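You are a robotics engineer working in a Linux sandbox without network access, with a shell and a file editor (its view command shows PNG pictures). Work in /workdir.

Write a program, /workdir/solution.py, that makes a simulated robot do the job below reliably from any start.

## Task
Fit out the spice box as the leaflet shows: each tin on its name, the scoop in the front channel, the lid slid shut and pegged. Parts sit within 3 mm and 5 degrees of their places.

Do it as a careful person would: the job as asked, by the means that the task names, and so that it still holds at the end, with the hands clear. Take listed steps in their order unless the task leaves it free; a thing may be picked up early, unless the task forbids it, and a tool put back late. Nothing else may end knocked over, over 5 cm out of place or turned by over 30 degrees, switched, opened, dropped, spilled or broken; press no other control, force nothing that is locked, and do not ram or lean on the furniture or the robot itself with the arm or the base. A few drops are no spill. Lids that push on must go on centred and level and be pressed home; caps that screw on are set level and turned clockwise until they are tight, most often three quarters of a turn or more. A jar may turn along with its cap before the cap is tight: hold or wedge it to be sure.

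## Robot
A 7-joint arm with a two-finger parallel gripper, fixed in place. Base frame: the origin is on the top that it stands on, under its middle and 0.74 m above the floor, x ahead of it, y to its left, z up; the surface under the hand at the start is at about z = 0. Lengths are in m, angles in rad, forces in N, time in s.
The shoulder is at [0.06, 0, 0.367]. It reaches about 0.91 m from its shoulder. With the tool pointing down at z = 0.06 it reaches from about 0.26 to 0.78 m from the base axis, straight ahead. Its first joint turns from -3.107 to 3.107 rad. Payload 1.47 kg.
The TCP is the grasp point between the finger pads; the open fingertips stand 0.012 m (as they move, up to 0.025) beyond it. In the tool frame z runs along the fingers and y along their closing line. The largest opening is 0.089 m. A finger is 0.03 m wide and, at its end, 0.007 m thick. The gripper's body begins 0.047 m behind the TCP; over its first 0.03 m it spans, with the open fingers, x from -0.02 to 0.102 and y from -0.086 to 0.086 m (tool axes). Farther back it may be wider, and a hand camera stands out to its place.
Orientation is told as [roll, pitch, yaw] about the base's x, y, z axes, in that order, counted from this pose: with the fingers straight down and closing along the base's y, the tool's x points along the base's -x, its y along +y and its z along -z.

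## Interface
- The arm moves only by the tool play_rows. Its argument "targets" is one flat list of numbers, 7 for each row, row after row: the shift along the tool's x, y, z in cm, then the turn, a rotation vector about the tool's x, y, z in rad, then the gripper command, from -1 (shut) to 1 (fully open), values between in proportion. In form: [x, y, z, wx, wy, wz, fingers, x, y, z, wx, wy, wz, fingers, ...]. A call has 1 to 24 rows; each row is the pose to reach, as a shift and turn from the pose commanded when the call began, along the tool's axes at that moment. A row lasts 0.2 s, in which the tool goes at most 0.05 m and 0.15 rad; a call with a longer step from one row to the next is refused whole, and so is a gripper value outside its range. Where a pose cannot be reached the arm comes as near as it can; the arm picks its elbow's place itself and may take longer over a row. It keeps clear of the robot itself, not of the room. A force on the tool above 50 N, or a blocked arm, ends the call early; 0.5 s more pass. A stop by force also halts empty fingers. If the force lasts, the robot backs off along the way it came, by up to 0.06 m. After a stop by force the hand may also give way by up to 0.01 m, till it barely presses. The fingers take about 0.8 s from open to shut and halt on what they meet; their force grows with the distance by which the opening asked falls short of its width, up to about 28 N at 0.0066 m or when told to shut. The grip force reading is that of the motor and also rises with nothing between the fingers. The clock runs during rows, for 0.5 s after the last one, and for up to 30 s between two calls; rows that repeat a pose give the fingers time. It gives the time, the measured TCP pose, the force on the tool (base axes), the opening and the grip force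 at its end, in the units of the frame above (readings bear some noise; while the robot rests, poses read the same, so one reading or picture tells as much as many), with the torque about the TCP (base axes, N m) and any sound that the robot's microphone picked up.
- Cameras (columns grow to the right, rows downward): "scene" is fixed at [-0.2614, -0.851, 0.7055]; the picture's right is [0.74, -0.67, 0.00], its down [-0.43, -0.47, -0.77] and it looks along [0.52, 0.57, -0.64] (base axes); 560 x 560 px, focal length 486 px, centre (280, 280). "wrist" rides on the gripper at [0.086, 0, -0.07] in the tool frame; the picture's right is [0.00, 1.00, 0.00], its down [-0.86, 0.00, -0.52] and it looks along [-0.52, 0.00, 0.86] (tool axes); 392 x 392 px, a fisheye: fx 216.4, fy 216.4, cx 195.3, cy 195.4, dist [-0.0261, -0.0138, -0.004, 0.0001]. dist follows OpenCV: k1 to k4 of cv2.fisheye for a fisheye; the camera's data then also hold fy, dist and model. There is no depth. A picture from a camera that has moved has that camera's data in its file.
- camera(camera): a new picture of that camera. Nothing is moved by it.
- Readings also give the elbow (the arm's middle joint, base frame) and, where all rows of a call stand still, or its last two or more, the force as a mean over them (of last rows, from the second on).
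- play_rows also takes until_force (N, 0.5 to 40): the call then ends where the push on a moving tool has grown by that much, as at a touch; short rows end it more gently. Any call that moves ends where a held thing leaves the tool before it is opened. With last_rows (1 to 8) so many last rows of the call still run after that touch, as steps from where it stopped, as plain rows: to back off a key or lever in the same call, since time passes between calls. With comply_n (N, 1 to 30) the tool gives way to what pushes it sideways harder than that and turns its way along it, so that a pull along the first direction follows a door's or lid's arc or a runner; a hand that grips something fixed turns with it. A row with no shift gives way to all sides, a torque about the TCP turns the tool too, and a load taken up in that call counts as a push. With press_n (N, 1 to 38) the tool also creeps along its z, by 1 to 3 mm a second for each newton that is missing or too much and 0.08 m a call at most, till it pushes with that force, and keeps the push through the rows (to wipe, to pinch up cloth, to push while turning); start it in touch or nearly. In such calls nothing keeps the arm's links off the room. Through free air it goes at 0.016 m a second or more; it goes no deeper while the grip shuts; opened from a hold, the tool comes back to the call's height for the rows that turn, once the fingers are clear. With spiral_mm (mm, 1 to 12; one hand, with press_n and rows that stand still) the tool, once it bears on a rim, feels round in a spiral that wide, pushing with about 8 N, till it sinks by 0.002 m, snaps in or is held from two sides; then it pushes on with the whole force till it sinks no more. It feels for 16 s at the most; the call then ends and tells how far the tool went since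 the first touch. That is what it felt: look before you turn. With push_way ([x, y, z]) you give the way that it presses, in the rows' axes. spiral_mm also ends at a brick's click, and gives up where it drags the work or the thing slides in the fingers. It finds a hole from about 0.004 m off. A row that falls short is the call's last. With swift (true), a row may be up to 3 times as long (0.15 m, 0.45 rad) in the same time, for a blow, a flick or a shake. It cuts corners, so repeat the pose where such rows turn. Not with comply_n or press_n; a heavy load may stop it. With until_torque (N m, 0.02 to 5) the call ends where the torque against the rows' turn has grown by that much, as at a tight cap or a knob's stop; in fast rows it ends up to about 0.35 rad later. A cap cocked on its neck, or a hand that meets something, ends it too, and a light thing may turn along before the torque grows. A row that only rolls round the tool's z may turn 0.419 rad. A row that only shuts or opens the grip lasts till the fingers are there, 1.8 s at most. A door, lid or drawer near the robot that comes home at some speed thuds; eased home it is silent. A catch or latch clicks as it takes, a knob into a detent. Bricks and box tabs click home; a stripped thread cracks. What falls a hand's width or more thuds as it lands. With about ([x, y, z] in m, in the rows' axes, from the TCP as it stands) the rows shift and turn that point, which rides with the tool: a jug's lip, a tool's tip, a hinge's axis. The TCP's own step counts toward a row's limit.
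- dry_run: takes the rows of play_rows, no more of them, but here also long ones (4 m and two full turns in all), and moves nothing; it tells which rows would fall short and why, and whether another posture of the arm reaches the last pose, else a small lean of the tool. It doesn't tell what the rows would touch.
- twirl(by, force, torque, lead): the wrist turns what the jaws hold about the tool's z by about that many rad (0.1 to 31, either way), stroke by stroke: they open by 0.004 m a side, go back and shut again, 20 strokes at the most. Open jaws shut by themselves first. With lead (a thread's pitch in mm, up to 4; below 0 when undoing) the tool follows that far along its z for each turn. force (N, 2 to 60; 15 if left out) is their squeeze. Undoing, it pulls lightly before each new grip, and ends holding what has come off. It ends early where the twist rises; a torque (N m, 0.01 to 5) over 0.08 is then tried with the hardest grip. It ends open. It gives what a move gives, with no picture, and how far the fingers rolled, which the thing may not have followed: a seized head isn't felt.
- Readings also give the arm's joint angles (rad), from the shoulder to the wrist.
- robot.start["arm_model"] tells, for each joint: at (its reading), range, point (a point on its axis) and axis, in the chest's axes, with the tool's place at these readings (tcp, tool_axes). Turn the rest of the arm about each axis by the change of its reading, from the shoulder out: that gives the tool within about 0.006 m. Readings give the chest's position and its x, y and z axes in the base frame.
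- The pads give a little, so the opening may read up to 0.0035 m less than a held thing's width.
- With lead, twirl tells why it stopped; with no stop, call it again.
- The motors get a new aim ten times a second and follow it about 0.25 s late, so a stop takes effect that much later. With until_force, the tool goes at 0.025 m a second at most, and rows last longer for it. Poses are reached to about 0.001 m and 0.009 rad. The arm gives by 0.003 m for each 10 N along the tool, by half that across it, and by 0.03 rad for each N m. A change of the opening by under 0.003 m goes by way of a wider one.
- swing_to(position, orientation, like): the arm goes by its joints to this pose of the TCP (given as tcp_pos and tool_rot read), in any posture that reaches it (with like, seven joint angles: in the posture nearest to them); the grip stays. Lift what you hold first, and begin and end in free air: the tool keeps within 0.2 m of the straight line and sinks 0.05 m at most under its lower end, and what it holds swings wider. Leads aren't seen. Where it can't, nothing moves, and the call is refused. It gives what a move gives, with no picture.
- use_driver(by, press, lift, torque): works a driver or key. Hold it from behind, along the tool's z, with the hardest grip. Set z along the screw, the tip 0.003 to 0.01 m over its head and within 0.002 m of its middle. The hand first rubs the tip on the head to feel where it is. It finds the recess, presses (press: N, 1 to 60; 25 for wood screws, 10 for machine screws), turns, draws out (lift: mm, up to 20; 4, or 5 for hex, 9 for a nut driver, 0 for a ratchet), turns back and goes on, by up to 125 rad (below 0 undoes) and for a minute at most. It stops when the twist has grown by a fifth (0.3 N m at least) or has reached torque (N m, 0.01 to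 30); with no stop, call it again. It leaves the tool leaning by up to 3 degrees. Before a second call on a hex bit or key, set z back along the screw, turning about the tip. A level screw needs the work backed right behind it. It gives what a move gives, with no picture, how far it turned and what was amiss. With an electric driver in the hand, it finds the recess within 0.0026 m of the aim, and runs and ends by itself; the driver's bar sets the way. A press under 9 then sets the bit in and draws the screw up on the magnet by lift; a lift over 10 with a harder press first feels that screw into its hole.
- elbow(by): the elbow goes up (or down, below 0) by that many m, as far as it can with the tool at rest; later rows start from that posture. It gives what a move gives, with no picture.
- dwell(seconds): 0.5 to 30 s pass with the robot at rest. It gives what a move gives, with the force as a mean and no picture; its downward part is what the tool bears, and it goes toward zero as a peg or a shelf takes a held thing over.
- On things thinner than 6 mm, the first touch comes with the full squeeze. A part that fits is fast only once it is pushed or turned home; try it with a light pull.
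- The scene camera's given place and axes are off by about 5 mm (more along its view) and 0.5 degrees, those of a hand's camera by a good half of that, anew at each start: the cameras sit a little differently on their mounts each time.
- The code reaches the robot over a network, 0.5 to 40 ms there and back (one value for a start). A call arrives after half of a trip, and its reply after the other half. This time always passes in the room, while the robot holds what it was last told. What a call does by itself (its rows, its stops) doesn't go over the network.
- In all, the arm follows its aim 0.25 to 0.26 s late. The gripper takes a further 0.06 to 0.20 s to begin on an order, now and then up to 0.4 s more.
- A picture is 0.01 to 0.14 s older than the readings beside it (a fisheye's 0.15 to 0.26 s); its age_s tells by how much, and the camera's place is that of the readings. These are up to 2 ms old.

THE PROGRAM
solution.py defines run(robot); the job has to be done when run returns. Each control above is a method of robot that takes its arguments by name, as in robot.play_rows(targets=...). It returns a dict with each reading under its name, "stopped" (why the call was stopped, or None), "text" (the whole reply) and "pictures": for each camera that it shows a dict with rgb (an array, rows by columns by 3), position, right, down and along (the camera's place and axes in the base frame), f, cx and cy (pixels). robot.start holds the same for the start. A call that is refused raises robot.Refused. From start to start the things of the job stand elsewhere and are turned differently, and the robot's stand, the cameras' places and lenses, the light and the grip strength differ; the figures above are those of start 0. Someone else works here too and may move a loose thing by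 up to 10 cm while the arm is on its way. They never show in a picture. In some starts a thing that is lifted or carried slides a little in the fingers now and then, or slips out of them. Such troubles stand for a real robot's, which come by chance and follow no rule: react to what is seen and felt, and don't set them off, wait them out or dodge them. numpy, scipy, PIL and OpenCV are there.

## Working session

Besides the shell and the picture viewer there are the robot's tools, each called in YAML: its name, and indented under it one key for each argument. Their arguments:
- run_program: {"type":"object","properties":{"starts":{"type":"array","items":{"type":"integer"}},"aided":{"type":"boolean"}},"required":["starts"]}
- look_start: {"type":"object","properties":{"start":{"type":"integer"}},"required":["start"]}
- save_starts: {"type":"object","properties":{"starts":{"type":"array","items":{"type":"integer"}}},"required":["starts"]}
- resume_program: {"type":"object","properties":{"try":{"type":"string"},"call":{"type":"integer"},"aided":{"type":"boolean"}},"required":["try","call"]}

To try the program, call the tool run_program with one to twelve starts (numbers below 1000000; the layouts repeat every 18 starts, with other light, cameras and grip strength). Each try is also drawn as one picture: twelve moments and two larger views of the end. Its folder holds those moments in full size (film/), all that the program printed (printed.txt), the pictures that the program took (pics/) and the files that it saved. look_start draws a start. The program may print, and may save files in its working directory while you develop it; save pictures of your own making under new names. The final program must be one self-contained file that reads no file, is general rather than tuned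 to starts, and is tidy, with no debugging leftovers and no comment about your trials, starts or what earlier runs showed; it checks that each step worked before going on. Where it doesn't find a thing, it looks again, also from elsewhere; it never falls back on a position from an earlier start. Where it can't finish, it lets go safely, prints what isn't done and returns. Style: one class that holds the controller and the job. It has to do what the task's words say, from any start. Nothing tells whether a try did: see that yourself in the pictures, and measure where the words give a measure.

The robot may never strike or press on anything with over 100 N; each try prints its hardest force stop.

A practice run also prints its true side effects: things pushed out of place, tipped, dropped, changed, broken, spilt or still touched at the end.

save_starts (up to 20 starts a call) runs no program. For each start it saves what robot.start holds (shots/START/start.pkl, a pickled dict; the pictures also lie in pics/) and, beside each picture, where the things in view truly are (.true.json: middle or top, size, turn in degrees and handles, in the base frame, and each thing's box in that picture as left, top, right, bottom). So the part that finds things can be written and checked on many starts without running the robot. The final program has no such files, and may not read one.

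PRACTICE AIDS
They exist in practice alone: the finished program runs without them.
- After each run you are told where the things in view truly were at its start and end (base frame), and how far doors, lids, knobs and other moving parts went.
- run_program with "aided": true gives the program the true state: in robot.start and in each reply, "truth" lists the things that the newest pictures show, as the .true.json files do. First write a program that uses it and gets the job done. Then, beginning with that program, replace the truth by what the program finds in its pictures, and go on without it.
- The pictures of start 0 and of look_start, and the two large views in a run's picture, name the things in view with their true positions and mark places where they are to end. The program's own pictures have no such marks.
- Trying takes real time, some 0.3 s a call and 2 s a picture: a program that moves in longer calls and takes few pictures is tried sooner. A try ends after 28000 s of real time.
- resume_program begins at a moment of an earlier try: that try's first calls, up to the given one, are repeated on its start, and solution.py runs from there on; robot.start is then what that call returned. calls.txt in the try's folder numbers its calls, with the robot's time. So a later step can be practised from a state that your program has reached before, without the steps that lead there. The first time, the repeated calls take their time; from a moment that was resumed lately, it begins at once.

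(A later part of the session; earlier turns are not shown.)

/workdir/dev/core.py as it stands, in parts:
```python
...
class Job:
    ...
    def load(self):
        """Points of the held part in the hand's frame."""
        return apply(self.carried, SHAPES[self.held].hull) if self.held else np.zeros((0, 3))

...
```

```bash
cd /workdir; grep -v -E "UNREACH|POINT|notches|regrasp" runs/038_start50/notes.txt | cut -c1-150 | sed -n '1,32p'; echo ...; grep -v -E "UNREACH|POINT|notches|regrasp" runs/038_start50/notes.txt | cut -c1-170 | grep -A45 "guess lid" | head -70
```

```text
  76 c46 v12 guess long divider 0.63 <382.0 -51.0 10.0|92.8 0.0 0.0>
  76 c46 v12 guess long divider 0.41 <382.0 -84.0 10.0|84.4 0.0 0.0>
  88 c49 v13 spot long divider 1.0 <378.6 -52.6 10.0|89.1 0.0 0.0>
  88 c50 v13 take long divider 0.0 <378.6 -52.6 60.0|89.1 0.0 0.0>
  92 c54 v14 spot long divider 0.94 <378.6 -52.5 10.0|89.0 0.0 0.0>
 103 c59 v14 grip long divider 0.0048 <0.4 0.0 -0.2|0.0 0.2 0.3> False
 115 c64 v14 TROUBLE the long divider slipped out of the fingers
 116 c65 v14 STOP stopped in row 1: the held thing left the tool; the commanded pose is now the measured one <289.3 246.0 145.5|-76.6 0.3 0.2>
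 119 c69 v15 guess long divider 0.55 <302.0 239.0 12.4|-94.2 0.0 90.0>
 119 c69 v15 guess long divider 0.44 <250.1 237.5 10.0|101.3 0.0 0.0>
 132 c78 v18 spot long divider 0.26 <300.2 235.3 12.4|-93.5 0.0 90.0>
 132 c78 v18 inspect long divider 0.56 <299.6 242.5 47.5|-94.0 -10.5 118.0>
 176 c88 v18 grip long divider 0.0049 <0.2 0.4 -0.1|0.3 -0.0 -0.5> False q [ 0.4  0.5  0.5  2.4 -0.7  0.8 -0. ]
 176 c88 v18 TROUBLE the fingers did not close on the long divider
 184 c96 v19 guess long divider 0.56 <280.1 238.9 10.0|87.2 0.0 0.0>
 184 c96 v19 guess long divider 0.49 <250.1 235.9 10.0|106.9 0.0 0.0>
 198 c106 v22 spot long divider 0.56 <279.5 237.1 10.0|86.0 0.0 0.0>
 198 c106 v22 inspect long divider 0.56 <279.5 237.1 10.0|86.0 0.0 0.0>
 247 c117 v22 grip long divider 0.0051 <0.3 0.0 -0.3|-0.2 0.2 0.4> False q [0.5 0.3 0.1 2.7 2.1 0.4 0.2]
 250 c121 v22 park 5.5 4.8 <206.8 153.9 81.0|-166.7 78.0 90.0> <211.5 153.0 101.2|-96.6 58.1 -23.2>
 278 c132 v22 laid <211.3 155.7 85.7|-168.8 78.2 88.2> q [ 1.9 -0.6 -2.1  2.9  0.7  0.7 -2.6]
 296 c144 v24 standing 0.47738176986702185 <210.9 155.8 82.4|-166.9 77.9 89.3>
 319 c153 v24 grip long divider 0.005 <0.2 0.1 0.3|-0.3 -0.0 -0.2> False q [ 1.1  0.3  0.1  2.4 -0.4  1.3 -0.5]
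 322 c157 v24 park 0.6 1.9 <20.0 520.0 0.0|-160.0 0.0 0.0> <81.7 542.4 32.9|20.0 40.0 -0.0>
 351 c166 v24 laid <19.8 520.1 0.9|-160.2 -0.0 0.1> q [ 1.4  1.  -0.1  1.4  0.7  1.2 -2.6]
 361 c175 v25 guess long divider 0.12 <160.8 355.1 10.0|104.1 0.0 0.0>
 361 c175 v25 guess long divider 0.08 <145.8 385.1 10.0|109.7 0.0 0.0>
 376 c184 v28 spot long divider 0.15 <203.6 322.3 0.0|12.6 0.0 0.0>
 376 c184 v28 inspect long divider 0.29 <170.3 338.8 133.4|102.8 -35.7 0.6>
 417 c193 v31 spot long divider 0.05 <193.2 339.5 10.0|177.6 0.0 0.0>
 417 c193 v31 inspect long divider 0.2 <174.6 335.7 68.7|177.0 -37.2 25.8>
 452 c202 v34 spot long divider 0.87 <18.6 520.8 0.0|19.6 0.0 0.0>
...
1071 c634 v75 guess lid 0.63 <262.0 0.0 10.0|72.0 0.0 0.0>
1071 c634 v75 guess lid 0.08 <232.0 9.0 10.0|69.8 0.0 0.0>
1077 c637 v76 spot lid 0.85 <260.2 -1.2 10.0|71.6 0.0 0.0>
1077 c638 v76 take lid 0.4 <260.2 -1.2 46.0|71.6 0.0 0.0>
1088 c643 v77 spot lid 0.69 <261.1 -1.4 10.0|71.9 0.0 0.0>
1100 c649 v77 grip lid 0.0208 <-0.2 0.3 0.1|-0.2 0.0 0.1> False
1118 c659 v78 truth [-3.1  0.5 -0.1] tilt 1 exp 0 w 20.8
1118 c659 v78 hold lid 0.37 <-0.2 -0.2 -1.5|0.4 -0.7 -0.3> 0.55 <-1.0 -0.3 -3.4|-0.1 7.7 -1.5>
1124 c662 v78 porch <173.9 2.1 11.0|-0.1 -3.7 0.2> [1.8, -3.0, 0.0]
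1132 c667 v79 truth [ 2.6 -0.1  2.8] tilt 2 exp 0 w 20.8
1132 c667 v79 hold lid 0.28 <-0.3 -0.3 0.7|-0.5 -0.2 -0.9> 0.39 <-2.4 -0.1 -9.0|0.8 8.1 1.6>
1132 c667 v79 entered <136.2 -3.7 -0.2|-0.7 -0.7 -0.9> [1.6, -6.6, 0.5]
1139 c671 v80 truth [3.5 0.5 3.3] tilt 2 exp 1 w 20.8
1139 c671 v80 slide <75.8 -1.0 -1.5|-0.2 -0.6 -0.3> <274.0 240.6 0.0|-76.8 0.0 0.0> [2.0, -7.0, -0.6]
1147 c675 v81 truth [5.6 0.9 2.8] tilt 3 exp 1 w 20.8
1147 c675 v81 slide <17.4 -0.4 -0.5|-0.1 -0.7 -0.5> <274.0 240.6 0.0|-76.8 0.0 0.0> [1.7, -8.2, 0.0]
1152 c679 v82 truth [6.2 0.1 3. ] tilt 3 exp 1 w 20.8
1152 c679 v82 slide <-3.8 0.0 -0.8|-0.2 -0.7 -0.5> <274.0 240.6 0.0|-76.8 0.0 0.0> [1.1, -8.2, 0.8]
1175 c695 v86 seated lid 0.24 0.13 <9.0 -0.1 -0.2|-1.0 0.0 0.0>
1175 c695 v86 TROUBLE the lid is not in its place
1179 c700 v87 guess lid 0.32 <273.7 227.3 58.1|132.7 0.0 0.0>
1179 c700 v87 guess lid 0.14 <291.7 323.3 58.1|157.5 0.0 0.0>
1193 c709 v90 spot lid 0.27 <278.1 224.4 10.0|-43.0 0.0 0.0>
1193 c709 v90 inspect lid 0.84 <275.2 232.2 39.1|-47.3 15.8 11.3>
1193 c710 v90 take lid 4.3 <276.6 220.3 73.0|162.4 -8.2 -17.6>
1222 c714 v91 spot lid 0.86 <275.1 232.4 39.1|-47.2 15.8 11.3>
1239 c721 v91 grip lid 0.0211 <-0.6 0.4 -0.0|0.1 -0.3 -0.2> False q [ 0.8  0.2  0.   2.7  1.6  0.3 -0.5]
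1250 c729 v92 truth [-6.2 -0.3 -1.4] tilt 2 exp 0 w 21.1
1250 c729 v92 hold lid 0.18 <-0.4 0.3 1.5|0.1 0.6 -1.4> 0.46 <-0.5 1.2 -6.9|2.8 8.7 1.4>
1256 c732 v93 truth [-5.7 -1.3  5.4] tilt 2 exp 9 w 21.1
1263 c736 v94 truth [-5.6 -0.6  5.4] tilt 10 exp 0 w 21.1
1263 c736 v94 hold lid 0.47 <-0.0 0.4 0.3|0.2 0.4 -0.9> 0.48 <-0.6 -0.1 -9.4|0.1 5.2 -0.2>
1280 c740 v94 TROUBLE the arm did not get to [0.073 0.212 0.116]: stopped in row 4: the force on the tool changed by as much as was asked; the commanded pose now lies on 
1281 c742 v94 park 0.0 1.1 <0.0 540.0 0.0|0.0 0.0 0.0> <2.9 543.2 42.3|-152.9 -9.5 0.1>
1311 c749 v94 laid <0.8 540.9 -1.3|-0.4 -0.1 0.4>
1332 c765 v97 TROUBLE there is no room to slide the lid in
1362 c778 v100 TROUBLE there is no room to slide the lid in
```

```bash
cd /workdir; ls -la /tmp/GB.pkl; python - <<'E'
import pickle,numpy as np
G=pickle.load(open('/tmp/GB.pkl','rb'))
print(type(G),len(G)); 
for x in G: print(type(x),len(x),x[:3])
E
```

```text
-rw-r--r-- 1 agent agent 39760 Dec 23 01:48 /tmp/GB.pkl
<class 'tuple'> 2
<class 'list'> 183 [('start5', 15, 'long divider', 0, np.float32(76.0), 76, np.float32(27.0), 27), ('start5', 16, None, 1, np.float32(86.0), 86, np.float32(48.0), 49), ('start5', 19, 'short divider', 1, np.float32(39.0), 54, np.float32(45.0), 47)]
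<class 'list'> 548 [('start5', 15, 'long divider', 0, np.float32(63.0), 68, np.float32(4.296091), 22), ('start5', 15, 'long divider', 0, np.float32(18.961817), 80, np.float32(21.075005), 25), ('start5', 15, 'long divider', 0, np.float32(17.29509), 79, np.float32(4.584525), 37)]
```

```bash
cd /workdir; python - <<'E'
import pickle,numpy as np
G,B=pickle.load(open('/tmp/GB.pkl','rb'))
sc=lambda r:(r[4]/(r[5]+2),r[6]/(r[7]+2))
g=sorted(G,key=lambda r:min(sc(r)))
for r in g[:32]: print(r[:4],'%.2f/%d %.2f/%d'%(sc(r)[0],r[5],sc(r)[1],r[7]))
print(np.percentile([min(sc(r)) for r in G],[10,25,50,75]))
b=sorted(B,key=lambda r:-min(sc(r)))
for r in b[:14]: print('B',r[:4],'%.2f/%d %.2f/%d'%(sc(r)[0],r[5],sc(r)[1],r[7]))
E
```

```text
('start5', 65, 'lid', 10) 0.60/13 0.00/0
('start5', 66, 'lid', 10) 0.78/35 0.00/0
('start9', 56, 'lid', 10) 0.92/23 0.00/0
('start9', 57, 'lid', 10) 0.96/46 0.00/0
('start16', 63, 'lid', 10) 0.83/21 0.00/0
('start16', 64, 'lid', 10) 0.93/38 0.00/0
('start36', 80, 'lid', 10) 0.86/12 0.00/0
('start36', 81, 'lid', 10) 0.91/33 0.00/0
('start49', 100, 'lid', 10) 0.90/19 0.00/0
('start49', 101, 'lid', 10) 0.95/40 0.00/0
('start53', 62, 'lid', 10) 0.86/12 0.00/0
('start53', 63, 'lid', 10) 0.94/33 0.00/0
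('start53', 16, None, 0) 0.18/76 0.14/31
('start49', 36, None, 0) 0.26/83 0.55/45
('start49', 22, None, 0) 0.29/85 0.51/45
('start49', 13, None, 0) 0.31/79 0.63/49
('start16', 50, None, 9) 0.67/17 0.33/1
('start49', 27, None, 0) 0.75/83 0.37/39
('start49', 111, None, 11) 0.83/22 0.39/11
('start36', 79, 'lid', 10) 0.50/2 0.86/20
('start5', 64, 'lid', 10) 0.60/3 0.91/21
('start53', 61, 'lid', 10) 0.60/3 0.91/20
('start5', 67, 'lid', 10) 0.68/45 0.88/15
('start5', 19, 'short divider', 1) 0.70/54 0.92/47
('start36', 38, 'turmeric', 3) 0.85/79 0.70/25
('start16', 57, 'scoop', 9) 0.90/82 0.71/26
('start36', 83, 'lid', 10) 0.77/45 0.72/22
('start36', 19, 'short divider', 1) 0.73/53 0.94/47
('start36', 75, None, 10) 0.81/78 0.75/30
('start5', 68, 'lid', 10) 0.77/45 0.82/23
('start49', 99, 'lid', 10) 0.78/7 0.77/24
('start16', 19, 'short divider', 1) 0.78/53 0.90/46
[0.41097658 0.84579358 0.91176468 0.93103451]
B ('start5', 69, None, 11) 0.97/58 0.67/16
B ('start49', 60, 'turmeric', 3) 0.66/50 0.89/29
B ('start36', 86, None, 11) 0.64/52 0.89/17
B ('start36', 65, None, 9) 0.62/46 0.63/29
B ('start53', 66, None, 11) 0.96/55 0.61/12
B ('start53', 20, 'long divider', 0) 0.56/79 0.93/25
B ('start49', 48, 'long divider', 0) 0.63/72 0.55/24
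B ('start49', 68, 'cumin', 5) 0.84/54 0.54/29
B ('start49', 74, None, 5) 0.54/60 0.82/42
B ('start49', 111, None, 11) 0.62/24 0.54/10
B ('start53', 65, 'lid', 10) 0.53/43 0.91/21
B ('start49', 64, 'chilli', 4) 0.53/29 0.88/31
B ('start9', 27, 'turmeric', 3) 0.53/57 0.80/28
B ('start49', 96, None, 10) 0.95/71 0.52/24
```

```bash
cd /workdir; grep -H -E "porch|entered| slide |hold lid" runs/031_*/notes.txt runs/038_start{36,49,53}/notes.txt runs/02*/notes.txt | sed -e 's/runs.//; s/.notes.txt//' | cut -c1-175
```

```text
031_start16: 778 c509 v62 hold lid 0.74 <0.2 0.4 -0.4|0.1 -0.6 -0.8> 0.75 <0.1 0.4 -0.4|0.1 -0.7 -0.8>
031_start16: 783 c512 v62 porch <173.3 -0.3 11.0|0.1 -3.2 -1.8> [-1.4, -0.9, -1.4]
031_start16: 792 c517 v63 hold lid 0.51 <0.2 0.4 -0.4|-0.9 -1.6 -0.9> 0.69 <0.7 -0.9 -2.0|-1.6 -0.6 0.6>
031_start16: 792 c517 v63 entered <136.5 -2.4 -1.1|-2.5 -1.1 0.5> [0.9, 1.4, -0.6]
031_start16: 798 c521 v64 slide <73.2 0.9 0.6|-0.2 -0.1 0.1> <312.9 95.0 0.0|-24.2 0.0 0.0> [0.6, 0.8, -1.1]
031_start16: 804 c525 v65 slide <16.5 1.1 0.9|0.4 -0.2 0.2> <312.3 94.8 0.0|-24.8 0.0 0.0> [3.0, 2.3, -0.8]
031_start16: 808 c529 v66 slide <-0.6 0.9 1.4|0.6 -0.3 0.1> <310.2 94.2 0.0|-25.1 0.0 0.0> [4.3, -2.0, -1.4]
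031_start5: 921 c660 v64 hold lid 0.76 <0.9 0.9 0.3|0.2 -0.1 -0.1> 0.76 <0.9 0.9 0.3|0.2 -0.1 -0.1>
031_start5: 928 c665 v64 porch <173.3 -0.2 10.7|-0.3 -3.5 -1.0> [0.4, 0.5, -0.4]
031_start5: 936 c670 v65 hold lid 0.64 <-0.3 -0.0 -0.1|-0.4 0.6 -0.7> 0.69 <-0.4 -0.0 -0.4|-0.4 1.1 -0.7>
031_start5: 936 c670 v65 entered <134.8 -0.9 -0.1|-0.8 0.7 -0.4> [0.7, -0.2, -1.9]
031_start5: 943 c674 v66 slide <73.7 -0.5 0.5|0.1 -0.1 -0.0> <276.0 169.4 0.0|-97.0 0.0 0.0> [-0.8, -0.3, 0.7]
031_start5: 948 c678 v67 slide <15.0 -0.2 0.3|0.2 -0.1 0.1> <276.5 169.1 0.0|-97.2 0.0 0.0> [-0.2, 0.4, -0.3]
031_start5: 952 c682 v68 slide <-0.1 -0.4 0.7|0.3 -0.6 -0.0> <276.5 169.0 0.0|-97.2 0.0 0.0> [0.7, -6.1, -0.1]
031_start9: 721 c519 v55 hold lid 0.8 <0.7 0.1 0.3|0.0 -0.6 -0.1> 0.8 <0.7 0.1 0.3|0.0 -0.6 -0.1>
031_start9: 732 c527 v55 porch <173.5 -0.5 9.7|-0.0 -3.5 -0.0> [0.5, -0.8, -1.3]
031_start9: 740 c532 v56 hold lid 0.7 <1.9 -0.9 -0.3|-0.2 0.1 0.2> 0.7 <1.9 -0.9 -0.3|-0.2 0.1 0.2>
031_start9: 740 c532 v56 entered <137.0 -0.9 -0.3|-0.4 0.2 0.2> [0.7, 0.2, -1.1]
031_start9: 746 c536 v57 slide <72.8 -0.2 0.8|0.2 -0.0 -0.0> <311.7 194.7 0.0|-88.4 0.0 0.0> [-0.1, 0.5, -1.3]
031_start9: 752 c540 v58 slide <14.9 0.5 0.5|0.3 -0.0 -0.0> <311.8 194.4 0.0|-88.4 0.0 0.0> [0.3, 0.1, -0.1]
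031_start9: 755 c544 v59 slide <-3.2 0.4 -0.0|0.2 -0.0 -0.0> <311.6 194.6 0.0|-88.4 0.0 0.0> [0.8, -0.4, -0.1]
038_start36:1105 c659 v79 hold lid 0.74 <0.4 0.1 0.0|0.1 0.2 0.2> 0.76 <0.4 0.1 0.0|0.1 0.2 0.2>
038_start36:1110 c662 v79 porch <173.7 0.5 10.6|-0.0 -3.4 -1.0> [-1.3, 0.8, -1.1]
038_start36:1118 c667 v80 hold lid 0.72 <0.4 0.2 0.0|0.2 0.9 0.3> 0.72 <0.4 0.2 0.0|0.2 0.9 0.3>
038_start36:1118 c667 v80 entered <134.8 -0.3 0.1|0.1 0.8 0.4> [0.3, -0.7, -0.9]
038_start36:1124 c671 v81 slide <73.0 -1.1 1.4|-0.1 -0.1 -0.0> <292.8 -308.6 0.0|-88.3 0.0 0.0> [-1.1, 0.5, -0.5]
038_start36:1130 c675 v82 slide <14.7 -0.3 1.3|0.0 -0.1 -0.0> <292.8 -308.9 0.0|-88.4 0.0 0.0> [-0.7, -0.3, -1.4]
038_start36:1133 c679 v83 slide <-0.1 -0.1 0.7|0.1 -0.1 0.1> <293.4 -308.5 0.0|-88.4 0.0 0.0> [-0.2, -3.9, -1.2]
038_start36:1159 c702 v85 slide <-1.5 0.4 0.0|0.2 -0.2 0.1> <293.5 -308.3 0.0|-88.4 0.0 0.0> [1.0, -3.7, -0.3]
038_start49:1033 c705 v99 hold lid 0.71 <-0.6 0.2 0.3|-0.1 -0.3 0.1> 0.75 <-0.8 0.2 -0.6|0.1 0.7 0.2>
038_start49:1045 c714 v99 porch <173.2 -0.4 10.2|-0.1 -3.4 -0.2> [0.2, -0.4, -1.8]
038_start49:1053 c719 v100 hold lid 0.77 <1.2 -0.2 -0.2|0.3 0.4 -0.0> 0.77 <1.2 -0.2 -0.2|0.3 0.4 -0.0>
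038_start49:1053 c719 v100 entered <136.8 0.8 0.1|0.2 0.2 -0.2> [-1.9, -0.5, -1.5]
038_start49:1059 c723 v101 slide <73.0 -0.7 0.2|-0.5 -0.1 -0.0> <327.8 278.5 0.0|-85.6 0.0 0.0> [0.5, 1.8, 0.3]
038_start49:1065 c727 v102 slide <15.5 0.5 -0.1|-0.3 -0.1 -0.0> <327.8 278.4 0.0|-85.6 0.0 0.0> [0.5, 0.7, -0.9]
038_start49:1068 c731 v103 slide <-2.1 0.1 0.1|-0.4 -0.4 -0.0> <327.9 278.2 0.0|-85.6 0.0 0.0> [0.8, -3.0, -1.9]
038_start53: 762 c528 v61 hold lid 0.71 <0.3 -0.6 0.0|0.1 0.0 0.0> 0.71 <0.3 -0.6 0.0|0.1 0.0 0.0>
038_start53: 770 c534 v61 porch <173.5 -0.2 10.8|0.1 -3.3 -1.0> [0.0, 0.0, -0.8]
038_start53: 779 c539 v62 hold lid 0.67 <0.5 0.0 0.0|-0.5 0.6 -0.5> 0.67 <0.5 0.0 0.0|-0.5 0.6 -0.5>
038_start53: 779 c539 v62 entered <135.5 -0.8 0.3|-0.8 0.5 -0.0> [-0.6, 0.0, -1.1]
038_start53: 785 c543 v63 slide <73.7 -0.6 0.1|0.1 -0.3 0.2> <299.4 209.9 0.0|-99.0 0.0 0.0> [-1.3, 0.8, -0.6]
038_start53: 791 c547 v64 slide <15.2 0.4 1.0|0.3 -0.3 0.1> <299.3 209.7 0.0|-99.0 0.0 0.0> [0.5, 0.1, -1.1]
038_start53: 794 c551 v65 slide <-0.1 -0.0 -0.2|0.1 -0.8 0.1> <299.6 209.7 0.0|-99.0 0.0 0.0> [-1.0, -4.9, 1.0]
```

```bash
cd /workdir; grep -v -E "UNREACH|POINT|notches|regrasp" runs/038_start49/notes.txt | cut -c1-230 | grep -A40 "guess peg" | head -50; grep -n -E "^ *(77[0-6]|80[5-9])\b" runs/038_start49/calls.txt | cut -c1-250
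```

```text
1100 c754 v108 guess peg 0.53 <255.9 -97.0 10.0|0.0 0.0 0.0>
1100 c754 v108 guess peg 0.19 <220.9 -125.6 16.9|0.0 90.0 -37.2>
1114 c759 v109 spot peg 0.84 <258.8 -99.0 10.0|0.0 0.0 0.0>
1114 c760 v109 take peg 0.0 <258.8 -99.0 58.0|80.0 0.0 0.0>
1117 c764 v110 spot peg 0.86 <258.0 -97.7 10.0|0.0 0.0 0.0>
1130 c772 v110 grip peg 0.014 <-0.3 -0.2 -0.1|0.3 0.2 0.1> False
1132 c774 v110 STOP stopped in row 1: the force on the tool passed its limit at 50 N (the readings are from after the stop); the commanded pose is now the measured one <257.0 -98.2 71.4|80.3 0.4 0.0>
1132 c774 v110 TROUBLE the peg slipped out of the fingers
1132 c775 v110 STOP stopped in row 1: the held thing left the tool; the commanded pose is now the measured one <257.0 -98.3 71.8|80.2 0.4 0.0>
1137 c780 v111 guess peg 0.44 <260.0 -101.0 10.0|0.0 0.0 0.0>
1137 c780 v111 guess peg 0.12 <293.0 -116.0 10.0|0.0 0.0 0.0>
1152 c790 v114 spot peg 0.66 <258.6 -99.0 10.0|0.0 0.0 0.0>
1152 c791 v114 take peg 0.0 <258.6 -99.0 58.0|-160.0 0.0 0.0>
1157 c795 v115 spot peg 0.62 <258.7 -98.9 10.0|0.0 0.0 0.0>
1172 c806 v115 grip peg 0.0138 <-0.2 -0.4 -0.5|-0.2 -0.1 -0.0> False
1174 c808 v115 STOP stopped in row 2: the held thing left the tool; the commanded pose is now the measured one <259.6 -98.9 83.6|-160.2 -0.1 0.2>
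1174 c808 v115 TROUBLE the peg slipped out of the fingers
1179 c814 v116 guess peg 0.4 <256.5 -99.1 10.0|0.0 0.0 0.0>
1179 c814 v116 guess peg 0.13 <337.5 -117.1 10.0|0.0 0.0 0.0>
1193 c824 v119 spot peg 0.66 <258.8 -99.4 10.0|0.0 0.0 0.0>
1193 c825 v119 take peg 0.0 <258.8 -99.4 58.0|-160.0 0.0 0.0>
1198 c829 v120 spot peg 0.66 <258.8 -99.4 10.0|0.0 0.0 0.0>
1213 c839 v120 grip peg 0.0139 <0.0 -0.3 0.6|0.3 0.1 -0.3> False
1220 c845 v121 truth [-0.5 -0.2  1.1] tilt 0 exp 0 w 13.9
1220 c845 v121 hold peg 0.93 <0.0 0.1 1.4|-0.0 -0.1 -0.0> 0.93 <0.0 0.1 1.4|-0.0 -0.1 -0.0>
1237 c857 v121 down peg <-0.1 -0.1 12.0|0.3 0.2 -0.3>
1240 c859 v121 peg <-0.1 0.4 0.1|0.1 0.1 0.0> [0.9, 0.0, 0.5]
1252 c868 v121 press -0.9 [0. 0. 0.] [0.0, 0.8, 0.1]
770:770 1127.6 s play_rows
771:771 1128.7 s play_rows
772:772 1129.6 s play_rows
773:773 1130.5 s play_rows
774:774 1131.6 s play_rows
775:775 1132.3 s play_rows
776:776 1134.2 s play_rows
805:805 1171.0 s play_rows
806:806 1172.0 s play_rows
807:807 1172.9 s play_rows
808:808 1174.0 s play_rows
809:809 1175.1 s play_rows
```

```bash
cd /workdir; cat runs/031_*/notes.txt runs/038_*/notes.txt | grep -E " spot " | sed -E 's/.* spot ([a-z ]+) ([0-9.]+) .*/\1|\2/' | grep -v divider | sort | awk -F'|' '{a[$1]=a[$1]" "$2} END{for(k in a) print k":"a[k]}'; cat runs/031_*/notes.txt runs/038_*/notes.txt | grep -E " seated " | sed -E 's/.* seated ([a-z ]+) ([0-9.]+) ([0-9.]+) .*/\1|\2\/\3/' | sort | awk -F'|' '{a[$1]=a[$1]" "$2} END{for(k in a) print k":"a[k]}'
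```

```text
lid: 0.27 0.55 0.56 0.6 0.65 0.65 0.69 0.69 0.76 0.77 0.8 0.83 0.84 0.85 0.86 0.92
turmeric: 0.44 0.46 0.47 0.79 0.82 0.84 0.85 0.86 0.87 0.88 0.89 0.89 0.89 0.91 0.92
cumin: 0.53 0.6 0.63 0.66 0.67 0.67 0.68 0.69 0.69 0.69 0.7 0.71 0.73 0.75 0.76 0.78 0.81
salt: 0.6 0.67 0.77 0.79 0.8 0.81 0.81 0.87 0.87 0.88 0.89 0.9 0.91 0.96
coriander: 0.01 0.21 0.32 0.52 0.62 0.67 0.67 0.77 0.78 0.79 0.79 0.82 0.83 0.85 0.9 0.91 0.92 0.95
peg: 0.02 0.02 0.02 0.02 0.02 0.03 0.16 0.25 0.26 0.33 0.4 0.46 0.52 0.62 0.66 0.66 0.66 0.75 0.84 0.84 0.84 0.84 0.85 0.86 0.86 0.94 1.05
kokum: 0.61 0.65 0.67 0.69 0.73 0.73 0.76 0.76 0.79 0.8 0.81 0.83 0.85 0.87
chilli: 0.63 0.67 0.68 0.71 0.74 0.75 0.75 0.75 0.75 0.76 0.78 0.8 0.81 0.82
scoop: 0.37 0.42 0.61 0.64 0.64 0.65 0.67 0.67 0.68 0.71 0.73 0.74 0.76 0.78 0.8 0.8 0.83 0.85 0.91
lid: 0.24/0.13 0.8/1.02 0.83/0.96 0.83/0.97 0.83/1.01 0.83/1.04 0.92/0.95 0.92/1.01
short divider: 0.73/0.62 0.73/0.73 0.86/0.74 0.86/0.74 0.86/0.74 0.89/0.71 0.91/0.74 0.91/0.74 0.93/0.48 0.95/0.4 0.97/0.72 0.98/0.72 0.98/0.74 1.0/0.74
turmeric: 0.78/0.63 0.81/0.63 0.82/0.63 0.85/0.88 0.87/0.63 0.88/0.61 0.89/0.63
cumin: 0.68/0.57 0.69/0.78 0.76/0.57 0.76/0.57 0.8/0.78 0.81/0.79 0.82/0.79 0.9/0.56
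salt: 0.74/0.73 0.87/0.82 0.88/0.69 0.9/0.79 0.92/0.58 0.92/0.79 0.93/0.74
coriander: 0.78/0.79 0.8/0.82 0.81/0.85 0.83/0.84 0.88/0.83 0.89/0.83 0.94/0.87
long divider: 0.78/0.41 0.92/0.53 0.93/0.53 0.95/0.53 0.97/0.53 0.98/0.36 0.98/0.53 0.98/0.53
kokum: 0.75/0.76 0.82/0.8 0.87/0.79 0.88/0.57 0.88/0.57 0.92/0.57 0.94/0.57 0.94/0.58
chilli: 0.75/0.8 0.76/0.79 0.79/0.8 0.82/0.78 0.88/0.81 0.89/0.59 0.92/0.8
scoop: 0.48/0.74 0.51/0.74 0.52/0.74 0.52/0.74 0.54/0.74 0.63/0.74 0.66/0.74 0.67/0.74 0.71/0.74 0.74/0.74 0.77/0.67 0.86/0.74
```

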